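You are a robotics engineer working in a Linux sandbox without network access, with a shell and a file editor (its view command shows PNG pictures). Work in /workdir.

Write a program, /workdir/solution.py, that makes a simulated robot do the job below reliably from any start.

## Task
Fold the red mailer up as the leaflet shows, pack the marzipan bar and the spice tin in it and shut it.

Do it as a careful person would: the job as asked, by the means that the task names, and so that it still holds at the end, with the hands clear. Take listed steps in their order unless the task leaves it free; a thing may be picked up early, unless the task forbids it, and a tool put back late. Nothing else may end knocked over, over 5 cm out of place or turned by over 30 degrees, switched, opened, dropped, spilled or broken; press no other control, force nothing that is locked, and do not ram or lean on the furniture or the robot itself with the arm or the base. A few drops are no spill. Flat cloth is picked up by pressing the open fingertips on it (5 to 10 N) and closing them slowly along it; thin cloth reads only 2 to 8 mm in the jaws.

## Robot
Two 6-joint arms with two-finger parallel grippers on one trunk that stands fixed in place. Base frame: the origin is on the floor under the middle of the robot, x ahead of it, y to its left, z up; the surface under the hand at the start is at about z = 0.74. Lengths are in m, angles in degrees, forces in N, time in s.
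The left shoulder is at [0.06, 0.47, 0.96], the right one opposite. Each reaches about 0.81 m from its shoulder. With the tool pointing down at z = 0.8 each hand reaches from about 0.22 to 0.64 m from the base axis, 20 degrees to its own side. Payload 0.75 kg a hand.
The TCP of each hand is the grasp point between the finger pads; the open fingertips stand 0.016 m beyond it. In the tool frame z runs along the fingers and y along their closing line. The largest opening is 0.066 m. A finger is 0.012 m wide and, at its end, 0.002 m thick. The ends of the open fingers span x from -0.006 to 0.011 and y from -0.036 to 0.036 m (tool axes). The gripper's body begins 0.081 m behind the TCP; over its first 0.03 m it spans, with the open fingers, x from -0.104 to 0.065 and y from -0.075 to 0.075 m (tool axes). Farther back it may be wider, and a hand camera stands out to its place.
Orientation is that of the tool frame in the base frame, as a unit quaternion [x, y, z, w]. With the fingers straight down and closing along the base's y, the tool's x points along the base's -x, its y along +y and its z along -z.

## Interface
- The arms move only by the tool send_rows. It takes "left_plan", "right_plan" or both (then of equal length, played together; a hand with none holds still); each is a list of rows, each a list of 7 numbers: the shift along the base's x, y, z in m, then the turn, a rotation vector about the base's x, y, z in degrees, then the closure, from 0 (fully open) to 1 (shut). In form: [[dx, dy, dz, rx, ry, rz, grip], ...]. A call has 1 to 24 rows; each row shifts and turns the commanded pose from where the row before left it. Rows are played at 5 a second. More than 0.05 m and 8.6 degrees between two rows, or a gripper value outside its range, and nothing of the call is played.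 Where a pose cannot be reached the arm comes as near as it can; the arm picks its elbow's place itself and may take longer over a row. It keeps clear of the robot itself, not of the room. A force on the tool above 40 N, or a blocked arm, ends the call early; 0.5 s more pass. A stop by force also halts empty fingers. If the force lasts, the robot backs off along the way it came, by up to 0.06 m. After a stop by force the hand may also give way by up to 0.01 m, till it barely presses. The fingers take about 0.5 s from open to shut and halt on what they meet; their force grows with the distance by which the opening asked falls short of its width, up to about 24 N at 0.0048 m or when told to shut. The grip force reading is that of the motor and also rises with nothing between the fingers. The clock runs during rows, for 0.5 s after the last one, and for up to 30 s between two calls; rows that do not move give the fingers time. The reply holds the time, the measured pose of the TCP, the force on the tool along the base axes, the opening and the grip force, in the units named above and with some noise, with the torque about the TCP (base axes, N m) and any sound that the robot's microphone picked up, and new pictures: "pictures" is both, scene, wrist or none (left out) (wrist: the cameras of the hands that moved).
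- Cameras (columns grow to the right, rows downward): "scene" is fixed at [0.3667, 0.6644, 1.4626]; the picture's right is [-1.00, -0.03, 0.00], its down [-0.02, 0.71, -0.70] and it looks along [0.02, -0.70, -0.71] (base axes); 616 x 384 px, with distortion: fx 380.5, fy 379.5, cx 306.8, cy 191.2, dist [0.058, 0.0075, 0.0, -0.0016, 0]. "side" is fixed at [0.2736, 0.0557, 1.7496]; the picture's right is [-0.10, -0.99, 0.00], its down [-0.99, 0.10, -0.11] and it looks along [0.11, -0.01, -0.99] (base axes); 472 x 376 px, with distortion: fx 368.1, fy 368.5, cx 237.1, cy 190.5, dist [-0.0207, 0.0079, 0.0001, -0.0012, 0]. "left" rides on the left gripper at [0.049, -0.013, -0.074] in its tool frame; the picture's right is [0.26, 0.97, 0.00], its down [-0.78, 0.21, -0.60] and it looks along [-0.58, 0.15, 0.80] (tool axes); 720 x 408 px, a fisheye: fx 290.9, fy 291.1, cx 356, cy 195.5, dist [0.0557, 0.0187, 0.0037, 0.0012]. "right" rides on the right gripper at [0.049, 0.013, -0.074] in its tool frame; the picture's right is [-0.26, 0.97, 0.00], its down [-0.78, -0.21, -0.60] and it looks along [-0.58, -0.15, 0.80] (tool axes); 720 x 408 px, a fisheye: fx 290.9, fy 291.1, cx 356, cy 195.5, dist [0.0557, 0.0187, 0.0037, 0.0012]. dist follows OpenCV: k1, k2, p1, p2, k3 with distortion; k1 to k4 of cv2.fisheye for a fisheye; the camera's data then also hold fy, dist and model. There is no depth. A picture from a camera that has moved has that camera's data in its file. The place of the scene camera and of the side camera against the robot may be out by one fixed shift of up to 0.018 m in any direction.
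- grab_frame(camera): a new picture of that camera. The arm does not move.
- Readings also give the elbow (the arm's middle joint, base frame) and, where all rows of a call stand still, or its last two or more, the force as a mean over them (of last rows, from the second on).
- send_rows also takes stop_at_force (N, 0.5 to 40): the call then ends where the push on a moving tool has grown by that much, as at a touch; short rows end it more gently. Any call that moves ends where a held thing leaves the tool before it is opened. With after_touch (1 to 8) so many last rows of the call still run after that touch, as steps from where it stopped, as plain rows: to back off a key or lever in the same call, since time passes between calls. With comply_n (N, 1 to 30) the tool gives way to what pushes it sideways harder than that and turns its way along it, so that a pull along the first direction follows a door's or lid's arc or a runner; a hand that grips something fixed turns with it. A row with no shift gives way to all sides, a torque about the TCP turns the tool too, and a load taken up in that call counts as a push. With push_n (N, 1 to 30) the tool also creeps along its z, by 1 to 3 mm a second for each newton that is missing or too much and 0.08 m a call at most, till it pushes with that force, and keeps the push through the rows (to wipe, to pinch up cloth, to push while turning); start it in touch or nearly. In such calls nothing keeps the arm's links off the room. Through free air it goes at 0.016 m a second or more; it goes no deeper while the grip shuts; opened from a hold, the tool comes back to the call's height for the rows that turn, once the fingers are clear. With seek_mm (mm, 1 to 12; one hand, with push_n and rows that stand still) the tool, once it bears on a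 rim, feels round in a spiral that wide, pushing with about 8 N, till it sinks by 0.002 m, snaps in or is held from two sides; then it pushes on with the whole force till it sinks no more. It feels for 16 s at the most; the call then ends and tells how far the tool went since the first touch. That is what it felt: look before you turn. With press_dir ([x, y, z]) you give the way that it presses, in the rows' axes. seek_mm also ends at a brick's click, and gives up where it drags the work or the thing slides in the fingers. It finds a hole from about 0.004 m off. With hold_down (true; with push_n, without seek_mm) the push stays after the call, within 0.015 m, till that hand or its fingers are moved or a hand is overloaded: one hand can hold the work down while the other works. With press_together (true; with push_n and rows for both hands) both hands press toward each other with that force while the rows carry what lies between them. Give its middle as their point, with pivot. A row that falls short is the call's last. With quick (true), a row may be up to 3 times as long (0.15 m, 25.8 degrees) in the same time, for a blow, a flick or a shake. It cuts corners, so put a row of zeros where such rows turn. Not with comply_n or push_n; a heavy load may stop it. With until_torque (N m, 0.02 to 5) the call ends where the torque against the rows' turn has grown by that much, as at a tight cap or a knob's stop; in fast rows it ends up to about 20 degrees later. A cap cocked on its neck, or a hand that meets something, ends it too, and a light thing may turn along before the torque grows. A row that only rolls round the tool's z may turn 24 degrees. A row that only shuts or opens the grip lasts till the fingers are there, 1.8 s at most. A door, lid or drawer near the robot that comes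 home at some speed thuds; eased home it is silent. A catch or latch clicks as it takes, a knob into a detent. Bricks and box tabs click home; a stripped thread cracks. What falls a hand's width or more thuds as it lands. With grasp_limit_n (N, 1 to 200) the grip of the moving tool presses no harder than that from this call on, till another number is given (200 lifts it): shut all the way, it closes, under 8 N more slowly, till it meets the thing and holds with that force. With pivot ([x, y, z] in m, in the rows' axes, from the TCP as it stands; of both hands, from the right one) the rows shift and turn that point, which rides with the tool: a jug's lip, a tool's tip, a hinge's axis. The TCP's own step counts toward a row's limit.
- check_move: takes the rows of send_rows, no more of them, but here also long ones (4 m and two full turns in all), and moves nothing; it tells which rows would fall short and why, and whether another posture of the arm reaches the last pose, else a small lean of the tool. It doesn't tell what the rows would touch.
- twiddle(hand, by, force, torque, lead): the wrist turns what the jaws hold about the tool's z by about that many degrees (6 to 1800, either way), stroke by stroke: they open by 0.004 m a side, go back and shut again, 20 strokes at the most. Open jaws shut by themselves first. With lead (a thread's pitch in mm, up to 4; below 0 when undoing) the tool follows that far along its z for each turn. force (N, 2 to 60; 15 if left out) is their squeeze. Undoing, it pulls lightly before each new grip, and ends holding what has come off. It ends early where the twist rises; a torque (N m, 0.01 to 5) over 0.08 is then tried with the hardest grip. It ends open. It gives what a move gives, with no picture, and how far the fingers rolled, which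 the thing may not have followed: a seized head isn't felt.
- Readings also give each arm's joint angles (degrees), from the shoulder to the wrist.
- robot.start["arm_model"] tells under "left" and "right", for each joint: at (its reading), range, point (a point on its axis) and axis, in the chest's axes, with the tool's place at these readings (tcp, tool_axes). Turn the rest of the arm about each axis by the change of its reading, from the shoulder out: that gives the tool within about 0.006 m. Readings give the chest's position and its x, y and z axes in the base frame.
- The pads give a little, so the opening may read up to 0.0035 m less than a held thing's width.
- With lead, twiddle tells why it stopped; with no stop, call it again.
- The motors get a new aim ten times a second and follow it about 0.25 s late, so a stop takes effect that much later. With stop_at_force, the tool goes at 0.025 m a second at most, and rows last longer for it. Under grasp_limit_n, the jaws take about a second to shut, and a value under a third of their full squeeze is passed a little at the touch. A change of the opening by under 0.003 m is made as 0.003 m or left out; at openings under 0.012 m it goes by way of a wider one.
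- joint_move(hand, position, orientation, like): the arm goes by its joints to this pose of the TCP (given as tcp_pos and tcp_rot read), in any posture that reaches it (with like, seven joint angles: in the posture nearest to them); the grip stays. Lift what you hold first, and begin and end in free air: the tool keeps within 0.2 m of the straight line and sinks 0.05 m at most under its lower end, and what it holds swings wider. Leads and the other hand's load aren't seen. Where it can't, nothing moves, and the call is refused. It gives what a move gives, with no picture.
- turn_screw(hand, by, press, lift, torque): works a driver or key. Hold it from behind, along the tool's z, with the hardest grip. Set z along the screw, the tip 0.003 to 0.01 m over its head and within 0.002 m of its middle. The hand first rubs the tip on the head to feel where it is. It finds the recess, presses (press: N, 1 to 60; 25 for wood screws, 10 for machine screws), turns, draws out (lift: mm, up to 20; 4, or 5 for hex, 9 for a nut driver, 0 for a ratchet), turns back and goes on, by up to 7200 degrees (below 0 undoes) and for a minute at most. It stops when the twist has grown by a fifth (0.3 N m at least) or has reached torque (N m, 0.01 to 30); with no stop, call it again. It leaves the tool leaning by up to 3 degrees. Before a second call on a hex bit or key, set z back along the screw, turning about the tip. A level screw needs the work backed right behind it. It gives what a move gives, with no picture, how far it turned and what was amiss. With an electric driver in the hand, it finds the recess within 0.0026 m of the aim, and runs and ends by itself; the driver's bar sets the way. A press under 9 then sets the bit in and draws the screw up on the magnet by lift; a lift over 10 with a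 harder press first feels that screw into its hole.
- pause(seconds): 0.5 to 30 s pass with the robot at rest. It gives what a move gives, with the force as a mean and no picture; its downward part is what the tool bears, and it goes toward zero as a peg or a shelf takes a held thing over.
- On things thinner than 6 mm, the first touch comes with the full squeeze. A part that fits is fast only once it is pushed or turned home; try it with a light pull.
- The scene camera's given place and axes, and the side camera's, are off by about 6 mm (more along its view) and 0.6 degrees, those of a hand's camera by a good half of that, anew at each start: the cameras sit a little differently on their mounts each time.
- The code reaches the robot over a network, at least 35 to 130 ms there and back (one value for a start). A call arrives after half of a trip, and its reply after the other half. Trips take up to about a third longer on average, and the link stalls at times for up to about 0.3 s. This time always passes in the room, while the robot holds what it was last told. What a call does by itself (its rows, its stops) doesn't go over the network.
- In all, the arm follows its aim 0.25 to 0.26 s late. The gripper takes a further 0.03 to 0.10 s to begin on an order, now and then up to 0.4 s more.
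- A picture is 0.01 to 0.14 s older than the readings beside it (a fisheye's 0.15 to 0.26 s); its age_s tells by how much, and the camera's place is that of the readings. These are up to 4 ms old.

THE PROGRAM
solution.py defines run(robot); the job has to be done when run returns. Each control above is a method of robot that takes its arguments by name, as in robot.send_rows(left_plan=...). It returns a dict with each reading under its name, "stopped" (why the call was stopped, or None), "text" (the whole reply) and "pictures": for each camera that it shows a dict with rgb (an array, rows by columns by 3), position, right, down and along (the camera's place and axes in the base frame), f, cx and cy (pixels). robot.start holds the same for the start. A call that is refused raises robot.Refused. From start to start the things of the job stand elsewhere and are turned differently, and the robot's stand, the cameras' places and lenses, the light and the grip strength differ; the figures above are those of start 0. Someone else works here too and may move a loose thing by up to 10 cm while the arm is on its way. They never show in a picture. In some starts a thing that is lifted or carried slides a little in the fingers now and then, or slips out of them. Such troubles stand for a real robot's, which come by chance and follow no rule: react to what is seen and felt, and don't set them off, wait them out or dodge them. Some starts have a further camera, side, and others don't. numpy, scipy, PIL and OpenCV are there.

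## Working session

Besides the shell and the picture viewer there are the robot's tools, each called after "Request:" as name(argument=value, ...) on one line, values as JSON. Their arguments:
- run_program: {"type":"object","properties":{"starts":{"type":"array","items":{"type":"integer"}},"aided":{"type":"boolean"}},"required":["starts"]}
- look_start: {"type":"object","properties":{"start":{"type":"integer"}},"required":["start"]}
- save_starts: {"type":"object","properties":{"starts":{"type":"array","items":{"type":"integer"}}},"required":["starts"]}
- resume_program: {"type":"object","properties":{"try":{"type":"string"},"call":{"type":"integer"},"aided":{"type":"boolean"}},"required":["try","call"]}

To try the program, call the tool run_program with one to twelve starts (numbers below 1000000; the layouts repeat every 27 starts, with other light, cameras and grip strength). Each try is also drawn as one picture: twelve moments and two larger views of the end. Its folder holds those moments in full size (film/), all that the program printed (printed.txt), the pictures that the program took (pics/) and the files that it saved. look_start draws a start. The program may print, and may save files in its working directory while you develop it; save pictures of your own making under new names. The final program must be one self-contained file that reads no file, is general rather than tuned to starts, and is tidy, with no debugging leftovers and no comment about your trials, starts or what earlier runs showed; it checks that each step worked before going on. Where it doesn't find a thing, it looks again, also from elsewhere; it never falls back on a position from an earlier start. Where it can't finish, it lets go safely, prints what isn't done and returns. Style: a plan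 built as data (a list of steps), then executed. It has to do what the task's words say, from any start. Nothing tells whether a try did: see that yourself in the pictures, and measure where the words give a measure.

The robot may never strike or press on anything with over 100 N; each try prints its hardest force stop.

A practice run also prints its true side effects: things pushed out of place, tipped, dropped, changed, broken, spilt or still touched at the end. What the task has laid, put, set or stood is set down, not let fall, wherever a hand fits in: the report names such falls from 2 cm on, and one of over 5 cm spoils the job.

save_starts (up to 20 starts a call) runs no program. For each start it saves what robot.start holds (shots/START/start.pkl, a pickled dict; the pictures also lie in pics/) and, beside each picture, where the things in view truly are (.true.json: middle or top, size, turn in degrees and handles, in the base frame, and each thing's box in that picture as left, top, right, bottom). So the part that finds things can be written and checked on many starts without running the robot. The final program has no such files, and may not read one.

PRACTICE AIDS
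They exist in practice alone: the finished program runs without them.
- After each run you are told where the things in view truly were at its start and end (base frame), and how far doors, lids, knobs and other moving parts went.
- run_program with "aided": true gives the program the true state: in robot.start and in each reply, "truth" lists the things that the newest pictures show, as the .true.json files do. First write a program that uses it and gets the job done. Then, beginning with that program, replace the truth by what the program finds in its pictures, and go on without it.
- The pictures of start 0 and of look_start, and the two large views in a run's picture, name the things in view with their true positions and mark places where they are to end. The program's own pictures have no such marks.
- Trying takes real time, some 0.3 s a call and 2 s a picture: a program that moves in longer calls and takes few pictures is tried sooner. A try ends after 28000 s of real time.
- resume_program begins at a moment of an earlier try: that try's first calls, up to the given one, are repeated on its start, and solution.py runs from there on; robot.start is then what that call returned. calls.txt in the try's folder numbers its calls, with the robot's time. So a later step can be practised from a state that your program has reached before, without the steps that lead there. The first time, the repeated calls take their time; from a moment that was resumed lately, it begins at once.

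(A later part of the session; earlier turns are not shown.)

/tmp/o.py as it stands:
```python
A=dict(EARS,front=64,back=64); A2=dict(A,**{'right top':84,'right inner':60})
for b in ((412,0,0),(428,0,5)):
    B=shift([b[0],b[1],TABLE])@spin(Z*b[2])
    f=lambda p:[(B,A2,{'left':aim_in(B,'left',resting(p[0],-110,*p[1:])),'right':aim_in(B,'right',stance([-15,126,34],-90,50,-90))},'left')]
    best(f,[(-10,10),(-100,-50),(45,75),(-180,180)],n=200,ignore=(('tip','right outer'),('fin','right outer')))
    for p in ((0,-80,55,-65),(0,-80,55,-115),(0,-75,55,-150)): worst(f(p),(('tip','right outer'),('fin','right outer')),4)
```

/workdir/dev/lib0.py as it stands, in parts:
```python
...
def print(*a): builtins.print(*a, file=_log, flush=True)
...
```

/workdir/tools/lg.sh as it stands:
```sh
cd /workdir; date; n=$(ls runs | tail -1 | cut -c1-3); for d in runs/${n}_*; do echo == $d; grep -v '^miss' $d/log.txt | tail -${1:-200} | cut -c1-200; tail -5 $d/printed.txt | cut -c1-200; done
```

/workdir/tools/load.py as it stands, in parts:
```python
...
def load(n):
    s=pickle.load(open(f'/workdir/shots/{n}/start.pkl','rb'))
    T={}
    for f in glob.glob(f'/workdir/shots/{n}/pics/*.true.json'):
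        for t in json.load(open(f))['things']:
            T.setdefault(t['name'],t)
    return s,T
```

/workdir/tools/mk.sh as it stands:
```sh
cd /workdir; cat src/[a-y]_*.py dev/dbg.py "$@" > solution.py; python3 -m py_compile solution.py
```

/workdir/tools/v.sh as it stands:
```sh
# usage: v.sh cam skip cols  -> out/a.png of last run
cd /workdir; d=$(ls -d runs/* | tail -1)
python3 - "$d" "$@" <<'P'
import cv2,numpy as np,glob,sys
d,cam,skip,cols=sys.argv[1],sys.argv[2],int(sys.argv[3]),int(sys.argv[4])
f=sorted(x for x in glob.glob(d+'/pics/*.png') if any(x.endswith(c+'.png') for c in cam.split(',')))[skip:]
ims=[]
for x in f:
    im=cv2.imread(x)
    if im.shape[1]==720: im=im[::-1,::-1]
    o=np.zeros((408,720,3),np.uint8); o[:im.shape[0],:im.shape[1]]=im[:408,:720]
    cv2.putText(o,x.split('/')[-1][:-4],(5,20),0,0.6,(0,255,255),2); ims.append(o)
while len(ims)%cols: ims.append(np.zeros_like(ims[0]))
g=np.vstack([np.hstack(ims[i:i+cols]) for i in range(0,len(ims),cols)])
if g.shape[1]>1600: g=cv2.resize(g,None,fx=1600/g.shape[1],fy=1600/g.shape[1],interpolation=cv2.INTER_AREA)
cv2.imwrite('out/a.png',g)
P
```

Request:
run_program(starts=[0,1,2,3,4,6,7,8], aided=true)

```text
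start 0: the program crashed; ended at 99 s after 49 calls; force stops 0; side effects: none; picture: runs/048_start0/film.png
truly, at the start (base frame, m): red mailer middle [0.317, 0.01, 0.741], turned -112.0 degrees; marzipan bar middle [0.408, 0.322, 0.749], turned -23.0 degrees; red mailer inside top [0.321, 0.008, 0.743], turned -112.0 degrees; spice tin middle [0.473, -0.269, 0.749], turned -147.0 degrees; red mailer right lid wing middle [0.437, -0.159, 0.741], turned to 0.0 degrees (shut 90.0, open 0.0); red mailer right back ear middle [0.352, -0.134, 0.741], turned to 0.0 degrees (shut 90.0, open 0.0); red mailer lid middle [0.479, -0.057, 0.741], turned to -0.0 degrees (shut 90.0, open 0.0); red mailer right wall top middle [0.254, -0.143, 0.741], turned to 0.0 degrees (shut 90.0, open 0.0); red mailer right outer wall middle [0.268, -0.11, 0.741], turned to -0.0 degrees (shut 90.0, open 0.0); red mailer right inner wall middle [0.241, -0.174, 0.741], turned to 0.0 degrees (shut 90.0, open 0.0); red mailer back wall middle [0.399, -0.024, 0.741], turned to -0.0 degrees (shut 90.0, open 0.0); red mailer tuck flap middle [0.555, -0.088, 0.741], turned to -0.0 degrees (shut 90.0, open 0.0); red mailer left front ear middle [0.283, 0.154, 0.741], turned to -0.0 degrees (shut 90.0, open 0.0); red mailer left outer wall middle [0.367, 0.13, 0.741], turned to -0.0 degrees (shut 90.0, open 0.0); red mailer left wall top middle [0.38, 0.162, 0.741], turned to 0.0 degrees (shut 90.0, open 0.0); red mailer left inner wall middle [0.393, 0.194, 0.741], turned to 0.0 degrees (shut 90.0, open 0.0)
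truly, at the end (base frame, m): red mailer middle [0.317, 0.01, 0.741], turned -112.0 degrees; marzipan bar middle [0.408, 0.322, 0.749], turned -23.0 degrees; red mailer inside top [0.321, 0.008, 0.743], turned -112.0 degrees; spice tin middle [0.473, -0.269, 0.749], turned -147.0 degrees; red mailer right front ear middle [0.191, -0.068, 0.741], turned to -0.0 degrees (shut 90.0, open 0.0); red mailer right wall top middle [0.254, -0.143, 0.741], turned to 0.0 degrees (shut 90.0, open 0.0); red mailer right outer wall middle [0.268, -0.11, 0.741], turned to -0.0 degrees (shut 90.0, open 0.0); red mailer right inner wall middle [0.241, -0.174, 0.741], turned to 0.0 degrees (shut 90.0, open 0.0); red mailer right back ear middle [0.352, -0.134, 0.741], turned to 0.0 degrees (shut 90.0, open 0.0); red mailer front wall middle [0.236, 0.043, 0.741], turned to 0.0 degrees (shut 90.0, open 0.0); red mailer back wall middle [0.399, -0.024, 0.741], turned to -0.0 degrees (shut 90.0, open 0.0); red mailer right lid wing middle [0.437, -0.159, 0.741], turned to 0.0 degrees (shut 90.0, open 0.0); red mailer left wall top middle [0.38, 0.162, 0.741], turned to 0.0 degrees (shut 90.0, open 0.0); red mailer left outer wall middle [0.367, 0.13, 0.741], turned to -0.0 degrees (shut 90.0, open 0.0); red mailer left inner wall middle [0.393, 0.194, 0.741], turned to 0.0 degrees (shut 90.0, open 0.0); red mailer left front ear middle [0.283, 0.154, 0.741], turned to -0.0 degrees (shut 90.0, open 0.0)
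truly, parts that move: red mailer right lid wing turns from 90 (shut) to 0 (open) degrees: 0 at the start, 0 to 0 on the way, 0 at the end; red mailer right back ear turns from 90 (shut) to 0 (open) degrees: 0 at the start, 0 to 0 on the way, 0 at the end; red mailer lid turns from 90 (shut) to 0 (open) degrees: -0 at the start, -0 to -0 on the way, -0 at the end; red mailer right wall top turns from 90 (shut) to 0 (open) degrees: 0 at the start, 0 to 0 on the way, 0 at the end; red mailer right outer wall turns from 90 (shut) to 0 (open) degrees: -0 at the start, -0 to -0 on the way, -0 at the end; red mailer right inner wall turns from 90 (shut) to 0 (open) degrees: 0 at the start, 0 to 0 on the way, 0 at the end; red mailer back wall turns from 90 (shut) to 0 (open) degrees: -0 at the start, -0 to -0 on the way, -0 at the end; red mailer tuck flap turns from 90 (shut) to 0 (open) degrees: -0 at the start, -0 to -0 on the way, -0 at the end
ABORT Rw=0.0

start 1: the program ran to its end; ended at 483 s after 235 calls; force stops 0; side effects: none; picture: runs/048_start1/film.png
truly, at the start (base frame, m): red mailer middle [0.327, 0.06, 0.741], turned -57.0 degrees; marzipan bar middle [0.321, 0.303, 0.749], turned 7.0 degrees; red mailer inside top [0.331, 0.062, 0.743], turned -57.0 degrees; spice tin middle [0.476, -0.29, 0.749], turned -137.0 degrees; red mailer left back ear middle [0.333, 0.208, 0.741], turned to 0.0 degrees (shut 90.0, open 0.0); red mailer left lid wing middle [0.412, 0.248, 0.741], turned to 0.0 degrees (shut 90.0, open 0.0); red mailer right front ear middle [0.321, -0.088, 0.741], turned to -0.0 degrees (shut 90.0, open 0.0); red mailer back wall middle [0.401, 0.108, 0.741], turned to -0.0 degrees (shut 90.0, open 0.0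); red mailer left outer wall middle [0.256, 0.168, 0.741], turned to -0.0 degrees (shut 90.0, open 0.0); red mailer lid middle [0.473, 0.156, 0.741], turned to -0.0 degrees (shut 90.0, open 0.0); red mailer right wall top middle [0.418, -0.078, 0.741], turned to 0.0 degrees (shut 90.0, open 0.0); red mailer right outer wall middle [0.399, -0.049, 0.741], turned to -0.0 degrees (shut 90.0, open 0.0); red mailer left wall top middle [0.236, 0.197, 0.741], turned to 0.0 degrees (shut 90.0, open 0.0); red mailer right inner wall middle [0.437, -0.106, 0.741], turned to 0.0 degrees (shut 90.0, open 0.0); red mailer left inner wall middle [0.218, 0.226, 0.741], turned to 0.0 degrees (shut 90.0, open 0.0); red mailer front wall middle [0.254, 0.011, 0.741], turned to 0.0 degrees (shut 90.0, open 0.0)
truly, at the end (base frame, m): red mailer middle [0.327, 0.06, 0.741], turned -57.0 degrees; marzipan bar middle [0.321, 0.303, 0.749], turned 7.0 degrees; red mailer inside top [0.331, 0.062, 0.743], turned -57.0 degrees; spice tin middle [0.476, -0.29, 0.749], turned -137.0 degrees; red mailer right front ear middle [0.321, -0.088, 0.741], turned to -0.0 degrees (shut 90.0, open 0.0); red mailer right wall top middle [0.418, -0.078, 0.741], turned to 0.0 degrees (shut 90.0, open 0.0); red mailer right outer wall middle [0.399, -0.049, 0.741], turned to -0.0 degrees (shut 90.0, open 0.0); red mailer right inner wall middle [0.437, -0.106, 0.741], turned to 0.0 degrees (shut 90.0, open 0.0); red mailer front wall middle [0.254, 0.011, 0.741], turned to 0.0 degrees (shut 90.0, open 0.0); red mailer right back ear middle [0.466, 0.008, 0.741], turned to 0.0 degrees (shut 90.0, open 0.0); red mailer left inner wall middle [0.218, 0.226, 0.741], turned to 0.0 degrees (shut 90.0, open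 0.0); red mailer left wall top middle [0.236, 0.197, 0.741], turned to 0.0 degrees (shut 90.0, open 0.0); red mailer left outer wall middle [0.256, 0.168, 0.741], turned to -0.0 degrees (shut 90.0, open 0.0); red mailer left front ear middle [0.189, 0.112, 0.741], turned to -0.0 degrees (shut 90.0, open 0.0); red mailer left back ear middle [0.333, 0.208, 0.741], turned to 0.0 degrees (shut 90.0, open 0.0); red mailer back wall middle [0.401, 0.108, 0.741], turned to -0.0 degrees (shut 90.0, open 0.0)
truly, parts that move: red mailer left back ear turns from 90 (shut) to 0 (open) degrees: 0 at the start, 0 to 0 on the way, 0 at the end; red mailer left lid wing turns from 90 (shut) to 0 (open) degrees: 0 at the start, 0 to 0 on the way, 0 at the end; red mailer right front ear turns from 90 (shut) to 0 (open) degrees: -0 at the start, -0 to -0 on the way, -0 at the end; red mailer back wall turns from 90 (shut) to 0 (open) degrees: -0 at the start, -0 to -0 on the way, -0 at the end; red mailer left outer wall turns from 90 (shut) to 0 (open) degrees: -0 at the start, -0 to -0 on the way, -0 at the end; red mailer lid turns from 90 (shut) to 0 (open) degrees: -0 at the start, -0 to -0 on the way, -0 at the end; red mailer right wall top turns from 90 (shut) to 0 (open) degrees: 0 at the start, 0 to 0 on the way, 0 at the end; red mailer right outer wall turns from 90 (shut) to 0 (open) degrees: -0 at the start, -0 to -0 on the way, -0 at the end

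start 2: the program crashed; ended at 89 s after 47 calls; force stops 0; side effects: none; picture: runs/048_start2/film.png
truly, at the start (base frame, m): red mailer middle [0.359, -0.001, 0.741], turned -89.0 degrees; marzipan bar middle [0.412, 0.305, 0.749], turned 13.0 degrees; red mailer inside top [0.363, -0.001, 0.743], turned -89.0 degrees; spice tin middle [0.264, -0.357, 0.749], turned 166.0 degrees; red mailer left inner wall middle [0.356, 0.198, 0.741], turned to 0.0 degrees (shut 90.0, open 0.0); red mailer left wall top middle [0.356, 0.164, 0.741], turned to 0.0 degrees (shut 90.0, open 0.0); red mailer left outer wall middle [0.357, 0.129, 0.741], turned to -0.0 degrees (shut 90.0, open 0.0); red mailer left back ear middle [0.444, 0.12, 0.741], turned to 0.0 degrees (shut 90.0, open 0.0); red mailer left front ear middle [0.27, 0.117, 0.741], turned to -0.0 degrees (shut 90.0, open 0.0); red mailer right inner wall middle [0.362, -0.2, 0.741], turned to 0.0 degrees (shut 90.0, open 0.0); red mailer right wall top middle [0.361, -0.166, 0.741], turned to 0.0 degrees (shut 90.0, open 0.0); red mailer right outer wall middle [0.361, -0.131, 0.741], turned to -0.0 degrees (shut 90.0, open 0.0); red mailer left lid wing middle [0.532, 0.112, 0.741], turned to 0.0 degrees (shut 90.0, open 0.0); red mailer right back ear middle [0.447, -0.12, 0.741], turned to 0.0 degrees (shut 90.0, open 0.0); red mailer back wall middle [0.447, 0.0, 0.741], turned to -0.0 degrees (shut 90.0, open 0.0); red mailer right front ear middle [0.274, -0.122, 0.741], turned to -0.0 degrees (shut 90.0, open 0.0)
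truly, at the end (base frame, m): red mailer middle [0.359, -0.001, 0.741], turned -89.0 degrees; marzipan bar middle [0.412, 0.305, 0.749], turned 13.0 degrees; red mailer inside top [0.363, -0.001, 0.743], turned -89.0 degrees; spice tin middle [0.264, -0.357, 0.749], turned 166.0 degrees; red mailer left inner wall middle [0.356, 0.198, 0.741], turned to 0.0 degrees (shut 90.0, open 0.0); red mailer left front ear middle [0.27, 0.117, 0.741], turned to -0.0 degrees (shut 90.0, open 0.0); red mailer left wall top middle [0.356, 0.164, 0.741], turned to 0.0 degrees (shut 90.0, open 0.0); red mailer left outer wall middle [0.357, 0.129, 0.741], turned to -0.0 degrees (shut 90.0, open 0.0); red mailer left back ear middle [0.444, 0.12, 0.741], turned to 0.0 degrees (shut 90.0, open 0.0); red mailer front wall middle [0.271, -0.003, 0.741], turned to 0.0 degrees (shut 90.0, open 0.0); red mailer right front ear middle [0.274, -0.122, 0.741], turned to -0.0 degrees (shut 90.0, open 0.0); red mailer right inner wall middle [0.362, -0.2, 0.741], turned to 0.0 degrees (shut 90.0, open 0.0); red mailer right wall top middle [0.361, -0.166, 0.741], turned to 0.0 degrees (shut 90.0, open 0.0); red mailer right outer wall middle [0.361, -0.131, 0.741], turned to -0.0 degrees (shut 90.0, open 0.0); red mailer back wall middle [0.447, 0.0, 0.741], turned to -0.0 degrees (shut 90.0, open 0.0); red mailer left lid wing middle [0.532, 0.112, 0.741], turned to 0.0 degrees (shut 90.0, open 0.0)
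truly, parts that move: red mailer left inner wall turns from 90 (shut) to 0 (open) degrees: 0 at the start, 0 to 0 on the way, 0 at the end; red mailer left wall top turns from 90 (shut) to 0 (open) degrees: 0 at the start, 0 to 0 on the way, 0 at the end; red mailer left outer wall turns from 90 (shut) to 0 (open) degrees: -0 at the start, -0 to -0 on the way, -0 at the end; red mailer left back ear turns from 90 (shut) to 0 (open) degrees: 0 at the start, 0 to 0 on the way, 0 at the end; red mailer left front ear turns from 90 (shut) to 0 (open) degrees: -0 at the start, -0 to -0 on the way, -0 at the end; red mailer right inner wall turns from 90 (shut) to 0 (open) degrees: 0 at the start, 0 to 0 on the way, 0 at the end; red mailer right wall top turns from 90 (shut) to 0 (open) degrees: 0 at the start, 0 to 0 on the way, 0 at the end; red mailer right outer wall turns from 90 (shut) to 0 (open) degrees: -0 at the start, -0 to -0 on the way, -0 at the end
ABORT Lw=0.0

start 3: the program crashed; ended at 10 s after 9 calls; force stops 0; side effects: none; picture: runs/048_start3/film.png
truly, at the start (base frame, m): red mailer middle [0.352, -0.029, 0.741], turned -80.0 degrees; marzipan bar middle [0.394, 0.363, 0.749], turned 15.0 degrees; red mailer inside top [0.356, -0.028, 0.743], turned -80.0 degrees; spice tin middle [0.302, -0.307, 0.749], turned -133.0 degrees; red mailer right outer wall middle [0.375, -0.157, 0.741], turned to -0.0 degrees (shut 90.0, open 0.0); red mailer right front ear middle [0.288, -0.162, 0.741], turned to -0.0 degrees (shut 90.0, open 0.0); red mailer right wall top middle [0.381, -0.191, 0.741], turned to 0.0 degrees (shut 90.0, open 0.0); red mailer front wall middle [0.266, -0.044, 0.741], turned to 0.0 degrees (shut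 90.0, open 0.0); red mailer right inner wall middle [0.387, -0.225, 0.741], turned to 0.0 degrees (shut 90.0, open 0.0); red mailer right back ear middle [0.458, -0.132, 0.741], turned to 0.0 degrees (shut 90.0, open 0.0); red mailer back wall middle [0.439, -0.014, 0.741], turned to -0.0 degrees (shut 90.0, open 0.0); red mailer left front ear middle [0.246, 0.074, 0.741], turned to -0.0 degrees (shut 90.0, open 0.0); red mailer left outer wall middle [0.33, 0.099, 0.741], turned to -0.0 degrees (shut 90.0, open 0.0); red mailer left wall top middle [0.324, 0.134, 0.741], turned to 0.0 degrees (shut 90.0, open 0.0); red mailer left inner wall middle [0.318, 0.167, 0.741], turned to 0.0 degrees (shut 90.0, open 0.0); red mailer right lid wing middle [0.544, -0.107, 0.741], turned to 0.0 degrees (shut 90.0, open 0.0)
truly, at the end (base frame, m): red mailer middle [0.352, -0.029, 0.741], turned -80.0 degrees; marzipan bar middle [0.394, 0.363, 0.749], turned 15.0 degrees; red mailer inside top [0.356, -0.028, 0.743], turned -80.0 degrees; spice tin middle [0.302, -0.307, 0.749], turned -133.0 degrees; red mailer front wall middle [0.266, -0.044, 0.741], turned to 0.0 degrees (shut 90.0, open 0.0); red mailer right front ear middle [0.288, -0.162, 0.741], turned to -0.0 degrees (shut 90.0, open 0.0); red mailer right outer wall middle [0.375, -0.157, 0.741], turned to -0.0 degrees (shut 90.0, open 0.0); red mailer right wall top middle [0.381, -0.191, 0.741], turned to 0.0 degrees (shut 90.0, open 0.0); red mailer back wall middle [0.439, -0.014, 0.741], turned to -0.0 degrees (shut 90.0, open 0.0); red mailer left front ear middle [0.246, 0.074, 0.741], turned to -0.0 degrees (shut 90.0, open 0.0); red mailer right inner wall middle [0.387, -0.225, 0.741], turned to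 0.0 degrees (shut 90.0, open 0.0); red mailer right back ear middle [0.458, -0.132, 0.741], turned to 0.0 degrees (shut 90.0, open 0.0); red mailer left outer wall middle [0.33, 0.099, 0.741], turned to -0.0 degrees (shut 90.0, open 0.0); red mailer left wall top middle [0.324, 0.134, 0.741], turned to 0.0 degrees (shut 90.0, open 0.0); red mailer left back ear middle [0.417, 0.104, 0.741], turned to 0.0 degrees (shut 90.0, open 0.0); red mailer lid middle [0.524, 0.001, 0.741], turned to -0.0 degrees (shut 90.0, open 0.0)
truly, parts that move: red mailer right outer wall turns from 90 (shut) to 0 (open) degrees: -0 at the start, -0 to -0 on the way, -0 at the end; red mailer right front ear turns from 90 (shut) to 0 (open) degrees: -0 at the start, -0 to -0 on the way, -0 at the end; red mailer right wall top turns from 90 (shut) to 0 (open) degrees: 0 at the start, 0 to 0 on the way, 0 at the end; red mailer front wall turns from 90 (shut) to 0 (open) degrees: 0 at the start, 0 to 0 on the way, 0 at the end; red mailer right inner wall turns from 90 (shut) to 0 (open) degrees: 0 at the start, 0 to 0 on the way, 0 at the end; red mailer right back ear turns from 90 (shut) to 0 (open) degrees: 0 at the start, 0 to 0 on the way, 0 at the end; red mailer back wall turns from 90 (shut) to 0 (open) degrees: -0 at the start, -0 to -0 on the way, -0 at the end; red mailer left front ear turns from 90 (shut) to 0 (open) degrees: -0 at the start, -0 to -0 on the way, -0 at the end
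Traceback (most recent call last):
  File "solution.py", line 1123, in run
    wing(rig, h); watch_pose(rig); watch(rig, 'wing'+h); keep(rig, 'wing'+h)
    ~~~~^^^^^^^^
  File "solution.py", line 1080, in wing
    rig.drive({h: [at(*k)]}, 7, pace=7); rep(rig,h,'wing %d' % k[0],keys)
    ~~~~~~~~~^^^^^^^^^^^^^^^^^^^^^^^^^^
  File "solution.py", line 610, in drive
    self.send({hand: own[first:first + rows] for hand, own in stations.items()})
    ~~~~~~~~~^^^^^^^^^^^^^^^^^^^^^^^^^^^^^^^^^^^^^^^^^^^^^^^^^^^^^^^^^^^^^^^^^^^
  File "solution.py", line 581, in send
    raise Trouble(f"a move was stopped ({self.reply['stopped']})")
<run_path>.Trouble: a move was stopped (stopped in row 2 (left hand): the arm was blocked (hand on the other arm); the commanded pose is now the measured one)

start 4: the program crashed; ended at 101 s after 47 calls; force stops 0; side effects: none; picture: runs/048_start4/film.png
truly, at the start (base frame, m): red mailer middle [0.294, 0.008, 0.741], turned -108.0 degrees; marzipan bar middle [0.45, 0.382, 0.749], turned -37.0 degrees; red mailer inside top [0.298, 0.007, 0.743], turned -108.0 degrees; spice tin middle [0.297, -0.356, 0.749], turned -135.0 degrees; red mailer left inner wall middle [0.357, 0.197, 0.741], turned to 0.0 degrees (shut 90.0, open 0.0); red mailer left wall top middle [0.346, 0.164, 0.741], turned to 0.0 degrees (shut 90.0, open 0.0); red mailer left outer wall middle [0.335, 0.131, 0.741], turned to -0.0 degrees (shut 90.0, open 0.0); red mailer left back ear middle [0.414, 0.094, 0.741], turned to 0.0 degrees (shut 90.0, open 0.0); red mailer left lid wing middle [0.495, 0.058, 0.741], turned to 0.0 degrees (shut 90.0, open 0.0); red mailer left front ear middle [0.25, 0.149, 0.741], turned to -0.0 degrees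 (shut 90.0, open 0.0); red mailer right outer wall middle [0.254, -0.116, 0.741], turned to -0.0 degrees (shut 90.0, open 0.0); red mailer back wall middle [0.378, -0.02, 0.741], turned to -0.0 degrees (shut 90.0, open 0.0); red mailer right wall top middle [0.243, -0.149, 0.741], turned to 0.0 degrees (shut 90.0, open 0.0); red mailer right back ear middle [0.339, -0.133, 0.741], turned to 0.0 degrees (shut 90.0, open 0.0); red mailer right inner wall middle [0.232, -0.181, 0.741], turned to 0.0 degrees (shut 90.0, open 0.0); red mailer right front ear middle [0.175, -0.079, 0.741], turned to -0.0 degrees (shut 90.0, open 0.0)
truly, at the end (base frame, m): red mailer middle [0.294, 0.008, 0.741], turned -108.0 degrees; marzipan bar middle [0.45, 0.382, 0.749], turned -37.0 degrees; red mailer inside top [0.298, 0.007, 0.743], turned -108.0 degrees; spice tin middle [0.297, -0.356, 0.749], turned -135.0 degrees; red mailer left front ear middle [0.25, 0.149, 0.741], turned to -0.0 degrees (shut 90.0, open 0.0); red mailer left outer wall middle [0.335, 0.131, 0.741], turned to -0.0 degrees (shut 90.0, open 0.0); red mailer left wall top middle [0.346, 0.164, 0.741], turned to 0.0 degrees (shut 90.0, open 0.0); red mailer left inner wall middle [0.357, 0.197, 0.741], turned to 0.0 degrees (shut 90.0, open 0.0); red mailer front wall middle [0.211, 0.035, 0.741], turned to 0.0 degrees (shut 90.0, open 0.0); red mailer left back ear middle [0.414, 0.094, 0.741], turned to 0.0 degrees (shut 90.0, open 0.0); red mailer back wall middle [0.378, -0.02, 0.741], turned to -0.0 degrees (shut 90.0, open 0.0); red mailer left lid wing middle [0.495, 0.058, 0.741], turned to 0.0 degrees (shut 90.0, open 0.0); red mailer right front ear middle [0.175, -0.079, 0.741], turned to -0.0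 degrees (shut 90.0, open 0.0); red mailer right inner wall middle [0.232, -0.181, 0.741], turned to 0.0 degrees (shut 90.0, open 0.0); red mailer right wall top middle [0.243, -0.149, 0.741], turned to 0.0 degrees (shut 90.0, open 0.0); red mailer right outer wall middle [0.254, -0.116, 0.741], turned to -0.0 degrees (shut 90.0, open 0.0)
truly, parts that move: red mailer left inner wall turns from 90 (shut) to 0 (open) degrees: 0 at the start, 0 to 0 on the way, 0 at the end; red mailer left wall top turns from 90 (shut) to 0 (open) degrees: 0 at the start, 0 to 0 on the way, 0 at the end; red mailer left outer wall turns from 90 (shut) to 0 (open) degrees: -0 at the start, -0 to -0 on the way, -0 at the end; red mailer left back ear turns from 90 (shut) to 0 (open) degrees: 0 at the start, 0 to 0 on the way, 0 at the end; red mailer left lid wing turns from 90 (shut) to 0 (open) degrees: 0 at the start, 0 to 0 on the way, 0 at the end; red mailer left front ear turns from 90 (shut) to 0 (open) degrees: -0 at the start, -0 to -0 on the way, -0 at the end; red mailer right outer wall turns from 90 (shut) to 0 (open) degrees: -0 at the start, -0 to -0 on the way, -0 at the end; red mailer back wall turns from 90 (shut) to 0 (open) degrees: -0 at the start, -0 to -0 on the way, -0 at the end
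ABORT Lw=0.0

start 6: the program crashed; ended at 5 s after 4 calls; force stops 1, the hardest at 40 N; side effects: none; picture: runs/048_start6/film.png
truly, at the start (base frame, m): red mailer middle [0.335, 0.011, 0.741], turned -84.0 degrees; marzipan bar middle [0.344, 0.32, 0.749], turned -40.0 degrees; red mailer inside top [0.339, 0.011, 0.743], turned -84.0 degrees; spice tin middle [0.406, -0.344, 0.749], turned -148.0 degrees; red mailer left outer wall middle [0.322, 0.14, 0.741], turned to -0.0 degrees (shut 90.0, open 0.0); red mailer right outer wall middle [0.348, -0.119, 0.741], turned to -0.0 degrees (shut 90.0, open 0.0); red mailer right wall top middle [0.351, -0.153, 0.741], turned to 0.0 degrees (shut 90.0, open 0.0); red mailer left wall top middle [0.318, 0.175, 0.741], turned to 0.0 degrees (shut 90.0, open 0.0); red mailer right inner wall middle [0.355, -0.187, 0.741], turned to 0.0 degrees (shut 90.0, open 0.0); red mailer left back ear middle [0.409, 0.139, 0.741], turned to 0.0 degrees (shut 90.0, open 0.0); red mailer right front ear middle [0.261, -0.117, 0.741], turned to -0.0 degrees (shut 90.0, open 0.0); red mailer left front ear middle [0.237, 0.121, 0.741], turned to -0.0 degrees (shut 90.0, open 0.0); red mailer left inner wall middle [0.315, 0.209, 0.741], turned to 0.0 degrees (shut 90.0, open 0.0); red mailer right back ear middle [0.433, -0.1, 0.741], turned to 0.0 degrees (shut 90.0, open 0.0); red mailer back wall middle [0.423, 0.02, 0.741], turned to -0.0 degrees (shut 90.0, open 0.0); red mailer front wall middle [0.247, 0.002, 0.741], turned to 0.0 degrees (shut 90.0, open 0.0)
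truly, at the end (base frame, m): red mailer middle [0.335, 0.011, 0.741], turned -84.0 degrees; marzipan bar middle [0.344, 0.32, 0.749], turned -40.0 degrees; red mailer inside top [0.339, 0.011, 0.743], turned -84.0 degrees; spice tin middle [0.406, -0.344, 0.749], turned -148.0 degrees; red mailer left outer wall middle [0.322, 0.14, 0.741], turned to -0.0 degrees (shut 90.0, open 0.0); red mailer left wall top middle [0.318, 0.175, 0.741], turned to 0.0 degrees (shut 90.0, open 0.0); red mailer left back ear middle [0.409, 0.139, 0.741], turned to 0.0 degrees (shut 90.0, open 0.0); red mailer left front ear middle [0.237, 0.121, 0.741], turned to -0.0 degrees (shut 90.0, open 0.0); red mailer left inner wall middle [0.315, 0.209, 0.741], turned to 0.0 degrees (shut 90.0, open 0.0); red mailer back wall middle [0.423, 0.02, 0.741], turned to -0.0 degrees (shut 90.0, open 0.0); red mailer right outer wall middle [0.348, -0.119, 0.741], turned to -0.0 degrees (shut 90.0, open 0.0); red mailer front wall middle [0.247, 0.002, 0.741], turned to 0.0 degrees (shut 90.0, open 0.0); red mailer right wall top middle [0.351, -0.153, 0.741], turned to 0.0 degrees (shut 90.0, open 0.0); red mailer right front ear middle [0.261, -0.117, 0.741], turned to -0.0 degrees (shut 90.0, open 0.0); red mailer right inner wall middle [0.355, -0.187, 0.741], turned to 0.0 degrees (shut 90.0, open 0.0); red mailer left lid wing middle [0.498, 0.138, 0.741], turned to 0.0 degrees (shut 90.0, open 0.0)
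truly, parts that move: red mailer left outer wall turns from 90 (shut) to 0 (open) degrees: -0 at the start, -0 to -0 on the way, -0 at the end; red mailer right outer wall turns from 90 (shut) to 0 (open) degrees: -0 at the start, -0 to -0 on the way, -0 at the end; red mailer right wall top turns from 90 (shut) to 0 (open) degrees: 0 at the start, 0 to 0 on the way, 0 at the end; red mailer left wall top turns from 90 (shut) to 0 (open) degrees: 0 at the start, 0 to 0 on the way, 0 at the end; red mailer right inner wall turns from 90 (shut) to 0 (open) degrees: 0 at the start, 0 to 0 on the way, 0 at the end; red mailer left back ear turns from 90 (shut) to 0 (open) degrees: 0 at the start, 0 to 0 on the way, 0 at the end; red mailer right front ear turns from 90 (shut) to 0 (open) degrees: -0 at the start, -0 to -0 on the way, -0 at the end; red mailer left front ear turns from 90 (shut) to 0 (open) degrees: -0 at the start, -0 to -0 on the way, -0 at the end
Traceback (most recent call last):
  File "solution.py", line 1123, in run
    wing(rig, h); watch_pose(rig); watch(rig, 'wing'+h); keep(rig, 'wing'+h)
    ~~~~^^^^^^^^
  File "solution.py", line 1077, in wing
    rig.follow({h: [above(start, 50), start]}, pace=12)
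    ~~~~~~~~~~^^^^^^^^^^^^^^^^^^^^^^^^^^^^^^^^^^^^^^^^^
  File "solution.py", line 604, in follow
    self.send(self.stations(paths, pace), **options)
    ~~~~~~~~~^^^^^^^^^^^^^^^^^^^^^^^^^^^^^^^^^^^^^^^
  File "solution.py", line 581, in send
    raise Trouble(f"a move was stopped ({self.reply['stopped']})")
<run_path>.Trouble: a move was stopped (stopped in row 2 (right hand): the force on the tool passed its limit at 40 N (the readings are from after the stop); the commanded pose is now the measured one)

start 7: the program crashed; ended at 97 s after 48 calls; force stops 0; side effects: none; picture: runs/048_start7/film.png
truly, at the start (base frame, m): red mailer middle [0.325, 0.012, 0.741], turned -103.0 degrees; marzipan bar middle [0.474, 0.358, 0.749], turned -26.0 degrees; red mailer inside top [0.329, 0.011, 0.743], turned -103.0 degrees; spice tin middle [0.499, -0.32, 0.749], turned 155.0 degrees; red mailer left wall top middle [0.363, 0.173, 0.741], turned to 0.0 degrees (shut 90.0, open 0.0); red mailer left inner wall middle [0.371, 0.206, 0.741], turned to 0.0 degrees (shut 90.0, open 0.0); red mailer left outer wall middle [0.355, 0.139, 0.741], turned to -0.0 degrees (shut 90.0, open 0.0); red mailer right lid wing middle [0.47, -0.135, 0.741], turned to 0.0 degrees (shut 90.0, open 0.0); red mailer right back ear middle [0.382, -0.125, 0.741], turned to 0.0 degrees (shut 90.0, open 0.0); red mailer left back ear middle [0.437, 0.109, 0.741], turned to 0.0 degrees (shut 90.0, open 0.0); red mailer left front ear middle [0.268, 0.149, 0.741], turned to -0.0 degrees (shut 90.0, open 0.0); red mailer right inner wall middle [0.28, -0.182, 0.741], turned to 0.0 degrees (shut 90.0, open 0.0); red mailer right wall top middle [0.288, -0.148,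 0.741], turned to 0.0 degrees (shut 90.0, open 0.0); red mailer right outer wall middle [0.296, -0.114, 0.741], turned to -0.0 degrees (shut 90.0, open 0.0); red mailer left lid wing middle [0.521, 0.079, 0.741], turned to 0.0 degrees (shut 90.0, open 0.0); red mailer back wall middle [0.411, -0.008, 0.741], turned to -0.0 degrees (shut 90.0, open 0.0)
truly, at the end (base frame, m): red mailer middle [0.325, 0.012, 0.741], turned -103.0 degrees; marzipan bar middle [0.474, 0.358, 0.749], turned -26.0 degrees; red mailer inside top [0.329, 0.011, 0.743], turned -103.0 degrees; spice tin middle [0.505, -0.304, 0.749], turned 154.0 degrees; red mailer right inner wall middle [0.28, -0.182, 0.741], turned to 0.0 degrees (shut 90.0, open 0.0); red mailer right wall top middle [0.288, -0.148, 0.741], turned to 0.0 degrees (shut 90.0, open 0.0); red mailer right outer wall middle [0.296, -0.114, 0.741], turned to -0.0 degrees (shut 90.0, open 0.0); red mailer right front ear middle [0.214, -0.085, 0.741], turned to -0.0 degrees (shut 90.0, open 0.0); red mailer right back ear middle [0.382, -0.125, 0.741], turned to 0.0 degrees (shut 90.0, open 0.0); red mailer front wall middle [0.24, 0.032, 0.741], turned to 0.0 degrees (shut 90.0, open 0.0); red mailer left outer wall middle [0.355, 0.139, 0.741], turned to -0.0 degrees (shut 90.0, open 0.0); red mailer left wall top middle [0.363, 0.173, 0.741], turned to 0.0 degrees (shut 90.0, open 0.0); red mailer left front ear middle [0.268, 0.149, 0.741], turned to -0.0 degrees (shut 90.0, open 0.0); red mailer left inner wall middle [0.371, 0.206, 0.741], turned to 0.0 degrees (shut 90.0, open 0.0); red mailer right lid wing middle [0.47, -0.135, 0.741], turned to 0.0 degrees (shut 90.0, open 0.0); red mailer left back ear middle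 [0.437, 0.109, 0.741], turned to 0.0 degrees (shut 90.0, open 0.0)
truly, parts that move: red mailer left wall top turns from 90 (shut) to 0 (open) degrees: 0 at the start, 0 to 0 on the way, 0 at the end; red mailer left inner wall turns from 90 (shut) to 0 (open) degrees: 0 at the start, 0 to 0 on the way, 0 at the end; red mailer left outer wall turns from 90 (shut) to 0 (open) degrees: -0 at the start, -0 to -0 on the way, -0 at the end; red mailer right lid wing turns from 90 (shut) to 0 (open) degrees: 0 at the start, 0 to 0 on the way, 0 at the end; red mailer right back ear turns from 90 (shut) to 0 (open) degrees: 0 at the start, 0 to 0 on the way, 0 at the end; red mailer left back ear turns from 90 (shut) to 0 (open) degrees: 0 at the start, 0 to 0 on the way, 0 at the end; red mailer left front ear turns from 90 (shut) to 0 (open) degrees: -0 at the start, -0 to -0 on the way, -0 at the end; red mailer right inner wall turns from 90 (shut) to 0 (open) degrees: 0 at the start, 0 to 0 on the way, 0 at the end
ABORT Rw=0.0

start 8: the program crashed; ended at 88 s after 50 calls; force stops 0; side effects: none; picture: runs/048_start8/film.png
truly, at the start (base frame, m): red mailer middle [0.368, -0.014, 0.741], turned -86.0 degrees; marzipan bar middle [0.297, 0.315, 0.749], turned 19.0 degrees; red mailer inside top [0.372, -0.014, 0.743], turned -86.0 degrees; spice tin middle [0.44, -0.371, 0.749], turned 150.0 degrees; red mailer right inner wall middle [0.382, -0.213, 0.741], turned to 0.0 degrees (shut 90.0, open 0.0); red mailer right wall top middle [0.38, -0.179, 0.741], turned to 0.0 degrees (shut 90.0, open 0.0); red mailer right outer wall middle [0.377, -0.144, 0.741], turned to -0.0 degrees (shut 90.0, open 0.0); red mailer right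 front ear middle [0.29, -0.14, 0.741], turned to -0.0 degrees (shut 90.0, open 0.0); red mailer right back ear middle [0.463, -0.128, 0.741], turned to 0.0 degrees (shut 90.0, open 0.0); red mailer left outer wall middle [0.359, 0.115, 0.741], turned to -0.0 degrees (shut 90.0, open 0.0); red mailer left wall top middle [0.357, 0.15, 0.741], turned to 0.0 degrees (shut 90.0, open 0.0); red mailer left front ear middle [0.273, 0.099, 0.741], turned to -0.0 degrees (shut 90.0, open 0.0); red mailer left inner wall middle [0.354, 0.184, 0.741], turned to 0.0 degrees (shut 90.0, open 0.0); red mailer left back ear middle [0.446, 0.112, 0.741], turned to 0.0 degrees (shut 90.0, open 0.0); red mailer front wall middle [0.281, -0.02, 0.741], turned to 0.0 degrees (shut 90.0, open 0.0); red mailer right lid wing middle [0.55, -0.112, 0.741], turned to 0.0 degrees (shut 90.0, open 0.0)
truly, at the end (base frame, m): red mailer middle [0.368, -0.014, 0.741], turned -86.0 degrees; marzipan bar middle [0.297, 0.315, 0.749], turned 19.0 degrees; red mailer inside top [0.372, -0.014, 0.743], turned -86.0 degrees; spice tin middle [0.44, -0.371, 0.749], turned 150.0 degrees; red mailer right inner wall middle [0.382, -0.213, 0.741], turned to 0.0 degrees (shut 90.0, open 0.0); red mailer right wall top middle [0.38, -0.179, 0.741], turned to 0.0 degrees (shut 90.0, open 0.0); red mailer right outer wall middle [0.377, -0.144, 0.741], turned to -0.0 degrees (shut 90.0, open 0.0); red mailer right front ear middle [0.29, -0.14, 0.741], turned to -0.0 degrees (shut 90.0, open 0.0); red mailer right back ear middle [0.463, -0.128, 0.741], turned to 0.0 degrees (shut 90.0, open 0.0); red mailer front wall middle [0.281, -0.02, 0.741], turned to 0.0 degrees (shut 90.0, open 0.0); red mailer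 left inner wall middle [0.354, 0.184, 0.741], turned to 0.0 degrees (shut 90.0, open 0.0); red mailer left front ear middle [0.273, 0.099, 0.741], turned to -0.0 degrees (shut 90.0, open 0.0); red mailer left wall top middle [0.357, 0.15, 0.741], turned to 0.0 degrees (shut 90.0, open 0.0); red mailer right lid wing middle [0.55, -0.112, 0.741], turned to 0.0 degrees (shut 90.0, open 0.0); red mailer back wall middle [0.456, -0.008, 0.741], turned to -0.0 degrees (shut 90.0, open 0.0); red mailer left outer wall middle [0.359, 0.115, 0.741], turned to -0.0 degrees (shut 90.0, open 0.0)
truly, parts that move: red mailer right inner wall turns from 90 (shut) to 0 (open) degrees: 0 at the start, 0 to 0 on the way, 0 at the end; red mailer right wall top turns from 90 (shut) to 0 (open) degrees: 0 at the start, 0 to 0 on the way, 0 at the end; red mailer right outer wall turns from 90 (shut) to 0 (open) degrees: -0 at the start, -0 to -0 on the way, -0 at the end; red mailer right front ear turns from 90 (shut) to 0 (open) degrees: -0 at the start, -0 to -0 on the way, -0 at the end; red mailer right back ear turns from 90 (shut) to 0 (open) degrees: 0 at the start, 0 to 0 on the way, 0 at the end; red mailer left outer wall turns from 90 (shut) to 0 (open) degrees: -0 at the start, -0 to -0 on the way, -0 at the end; red mailer left wall top turns from 90 (shut) to 0 (open) degrees: 0 at the start, 0 to 0 on the way, 0 at the end; red mailer left front ear turns from 90 (shut) to 0 (open) degrees: -0 at the start, -0 to -0 on the way, -0 at the end
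ABORT Rw=0.0
```

```bash
cd /workdir; chmod +x tools/*.sh; sed -i '1i #!/bin/sh' tools/mk.sh tools/lg.sh tools/v.sh; tools/mk.sh dev/o.py && tail -3 solution.py && wc -l solution.py; python3 - <<'E'
# smoke test with a fake robot that echoes the commanded pose
import os,pickle,sys,numpy as np
os.makedirs('/tmp/fake',exist_ok=True); os.chdir('/tmp/fake')
g={}; exec(open('/workdir/solution.py').read(),g)
s=pickle.load(open('/workdir/shots/5/start.pkl','rb'))
class R:
    start=s
    class Refused(Exception): pass
    def __getattr__(self,k): return lambda **a: dict(s)
g['run'](R()); print(open('log.txt').read()[:1500])
E
```

```text
        with suppress(SystemExit): log('LEFT OVER', [s.name for s in carry_out(rig, PLAN[START if 'START' in globals() else index:])])
    log('END', spy.n, RIG[0].reply['time_s'], tr(spy.last))
STOP = 4
1941 solution.py
set the spice tin aside: the fingers have not found the spice tin
set the spice tin aside: the fingers have not found the spice tin
set the spice tin aside: the fingers have not found the spice tin
set the spice tin aside: the fingers have not found the spice tin
set the spice tin aside: the fingers have not found the spice tin
Not done: set the spice tin aside, set the marzipan bar aside, raise the back wall, fold the back wall up, fold the front wall up, fold the right ears in, fold the left ears in, lift the right side, bend the right side at its top, stand both walls upright, roll the right side in and lock it, lift the left side, bend the left side at its top, roll the left side in and lock it, pack the spice tin, pack the marzipan bar, fold the left wing in, fold the right wing in, bend the tuck flap, shut the lid
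    renew 1 left [0.0 0.0 0.0 0.0 0.0 0.0] -> [0.0 0.0 0.0 0.0 0.0 0.0]
    renew 2 right [0.0 0.0 0.0 0.0 0.0 0.0] -> [0.0 0.0 0.0 0.0 0.0 0.0]
STEP 0 find the blank call 2 t 0.0
    renew 4 left [5.6 9.2 -32.1 0.6 33.8 5.9] -> [5.6 9.2 -32.1 0.6 33.8 5.9]
    renew 5 right [-7.1 0.9 -31.8 -0.4 41.7 -7.4] -> [-7.1 0.9 -31.8 -0.4 41.7 -7.4]
    renew 9 left [-25.2 -1.5 -59.9 97.8 39.0 -111.8] -> [-25.2 -1.5 -59.9 97.8 39.0 -111.8]
    renew 10 right [23.7 -9.8 -59.5 -97.7 47.0 110.3] -> [23.7 -9.8 -59.5 -97.7 47.0 110.3]
    renew 14 left [-13.0 -13.4 -14.1 20.3 19.4 -94.7] -> [-13.0 -13.4 -14.1 20.3 19.4 -94.7]
    renew 15 right [11.6 -21.7 -13.7 -20.2 27.4 93.3] -> [11.6 -21.7 -13.7 -20.2 27.4 93.3]
    renew 19 left [3.9 -3.5 -30.9 -22.7 47.3 48.6] -> [3.9 -3.5 -30.9 -22.7 47.3 48.6]
    renew 20 right [-5.3 -11.8 -30.6 22.9 55.2 -50.0] -> [-5.3 -11.8 -30.6 22.9 55.2 -50.0]
  cal [(151, 1), (163, 2), (151, 1), (163, 2), (151, 1), (163, 2), (151, 1), (163, 2)] place [313.0 -17.3 -8.3] 
STEP 1 set the spice tin aside call 22 t 0.0
    renew 24 right [26.6 12.8 -26.0 -3.0 14.8 116.7] -> [26.6 12.8 -26.0 -3.0 14.8 116.7]
    item 25 spice [489.0 -293.0 -18.0] err  
    renew 28 right [28.9 -22.0 -12.7 -3.1 36.3 191.4] -> [28.9 -22.0 -12.7 -3.1 36.3 191.4]
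    item 29 spice [489.0 -293.0 -18.0] err  
    item 34 spice [489.0 -293.0 -18.0] err  
    renew 41 left [-23.6 -0.5 -51.0 96.7 33.3 -13.2] -> [-23.6 -0.5 -51.0 96.7 33.3 -13.2]
    renew 42 right [15.2 2.3 -69.5 -127.0 4
```

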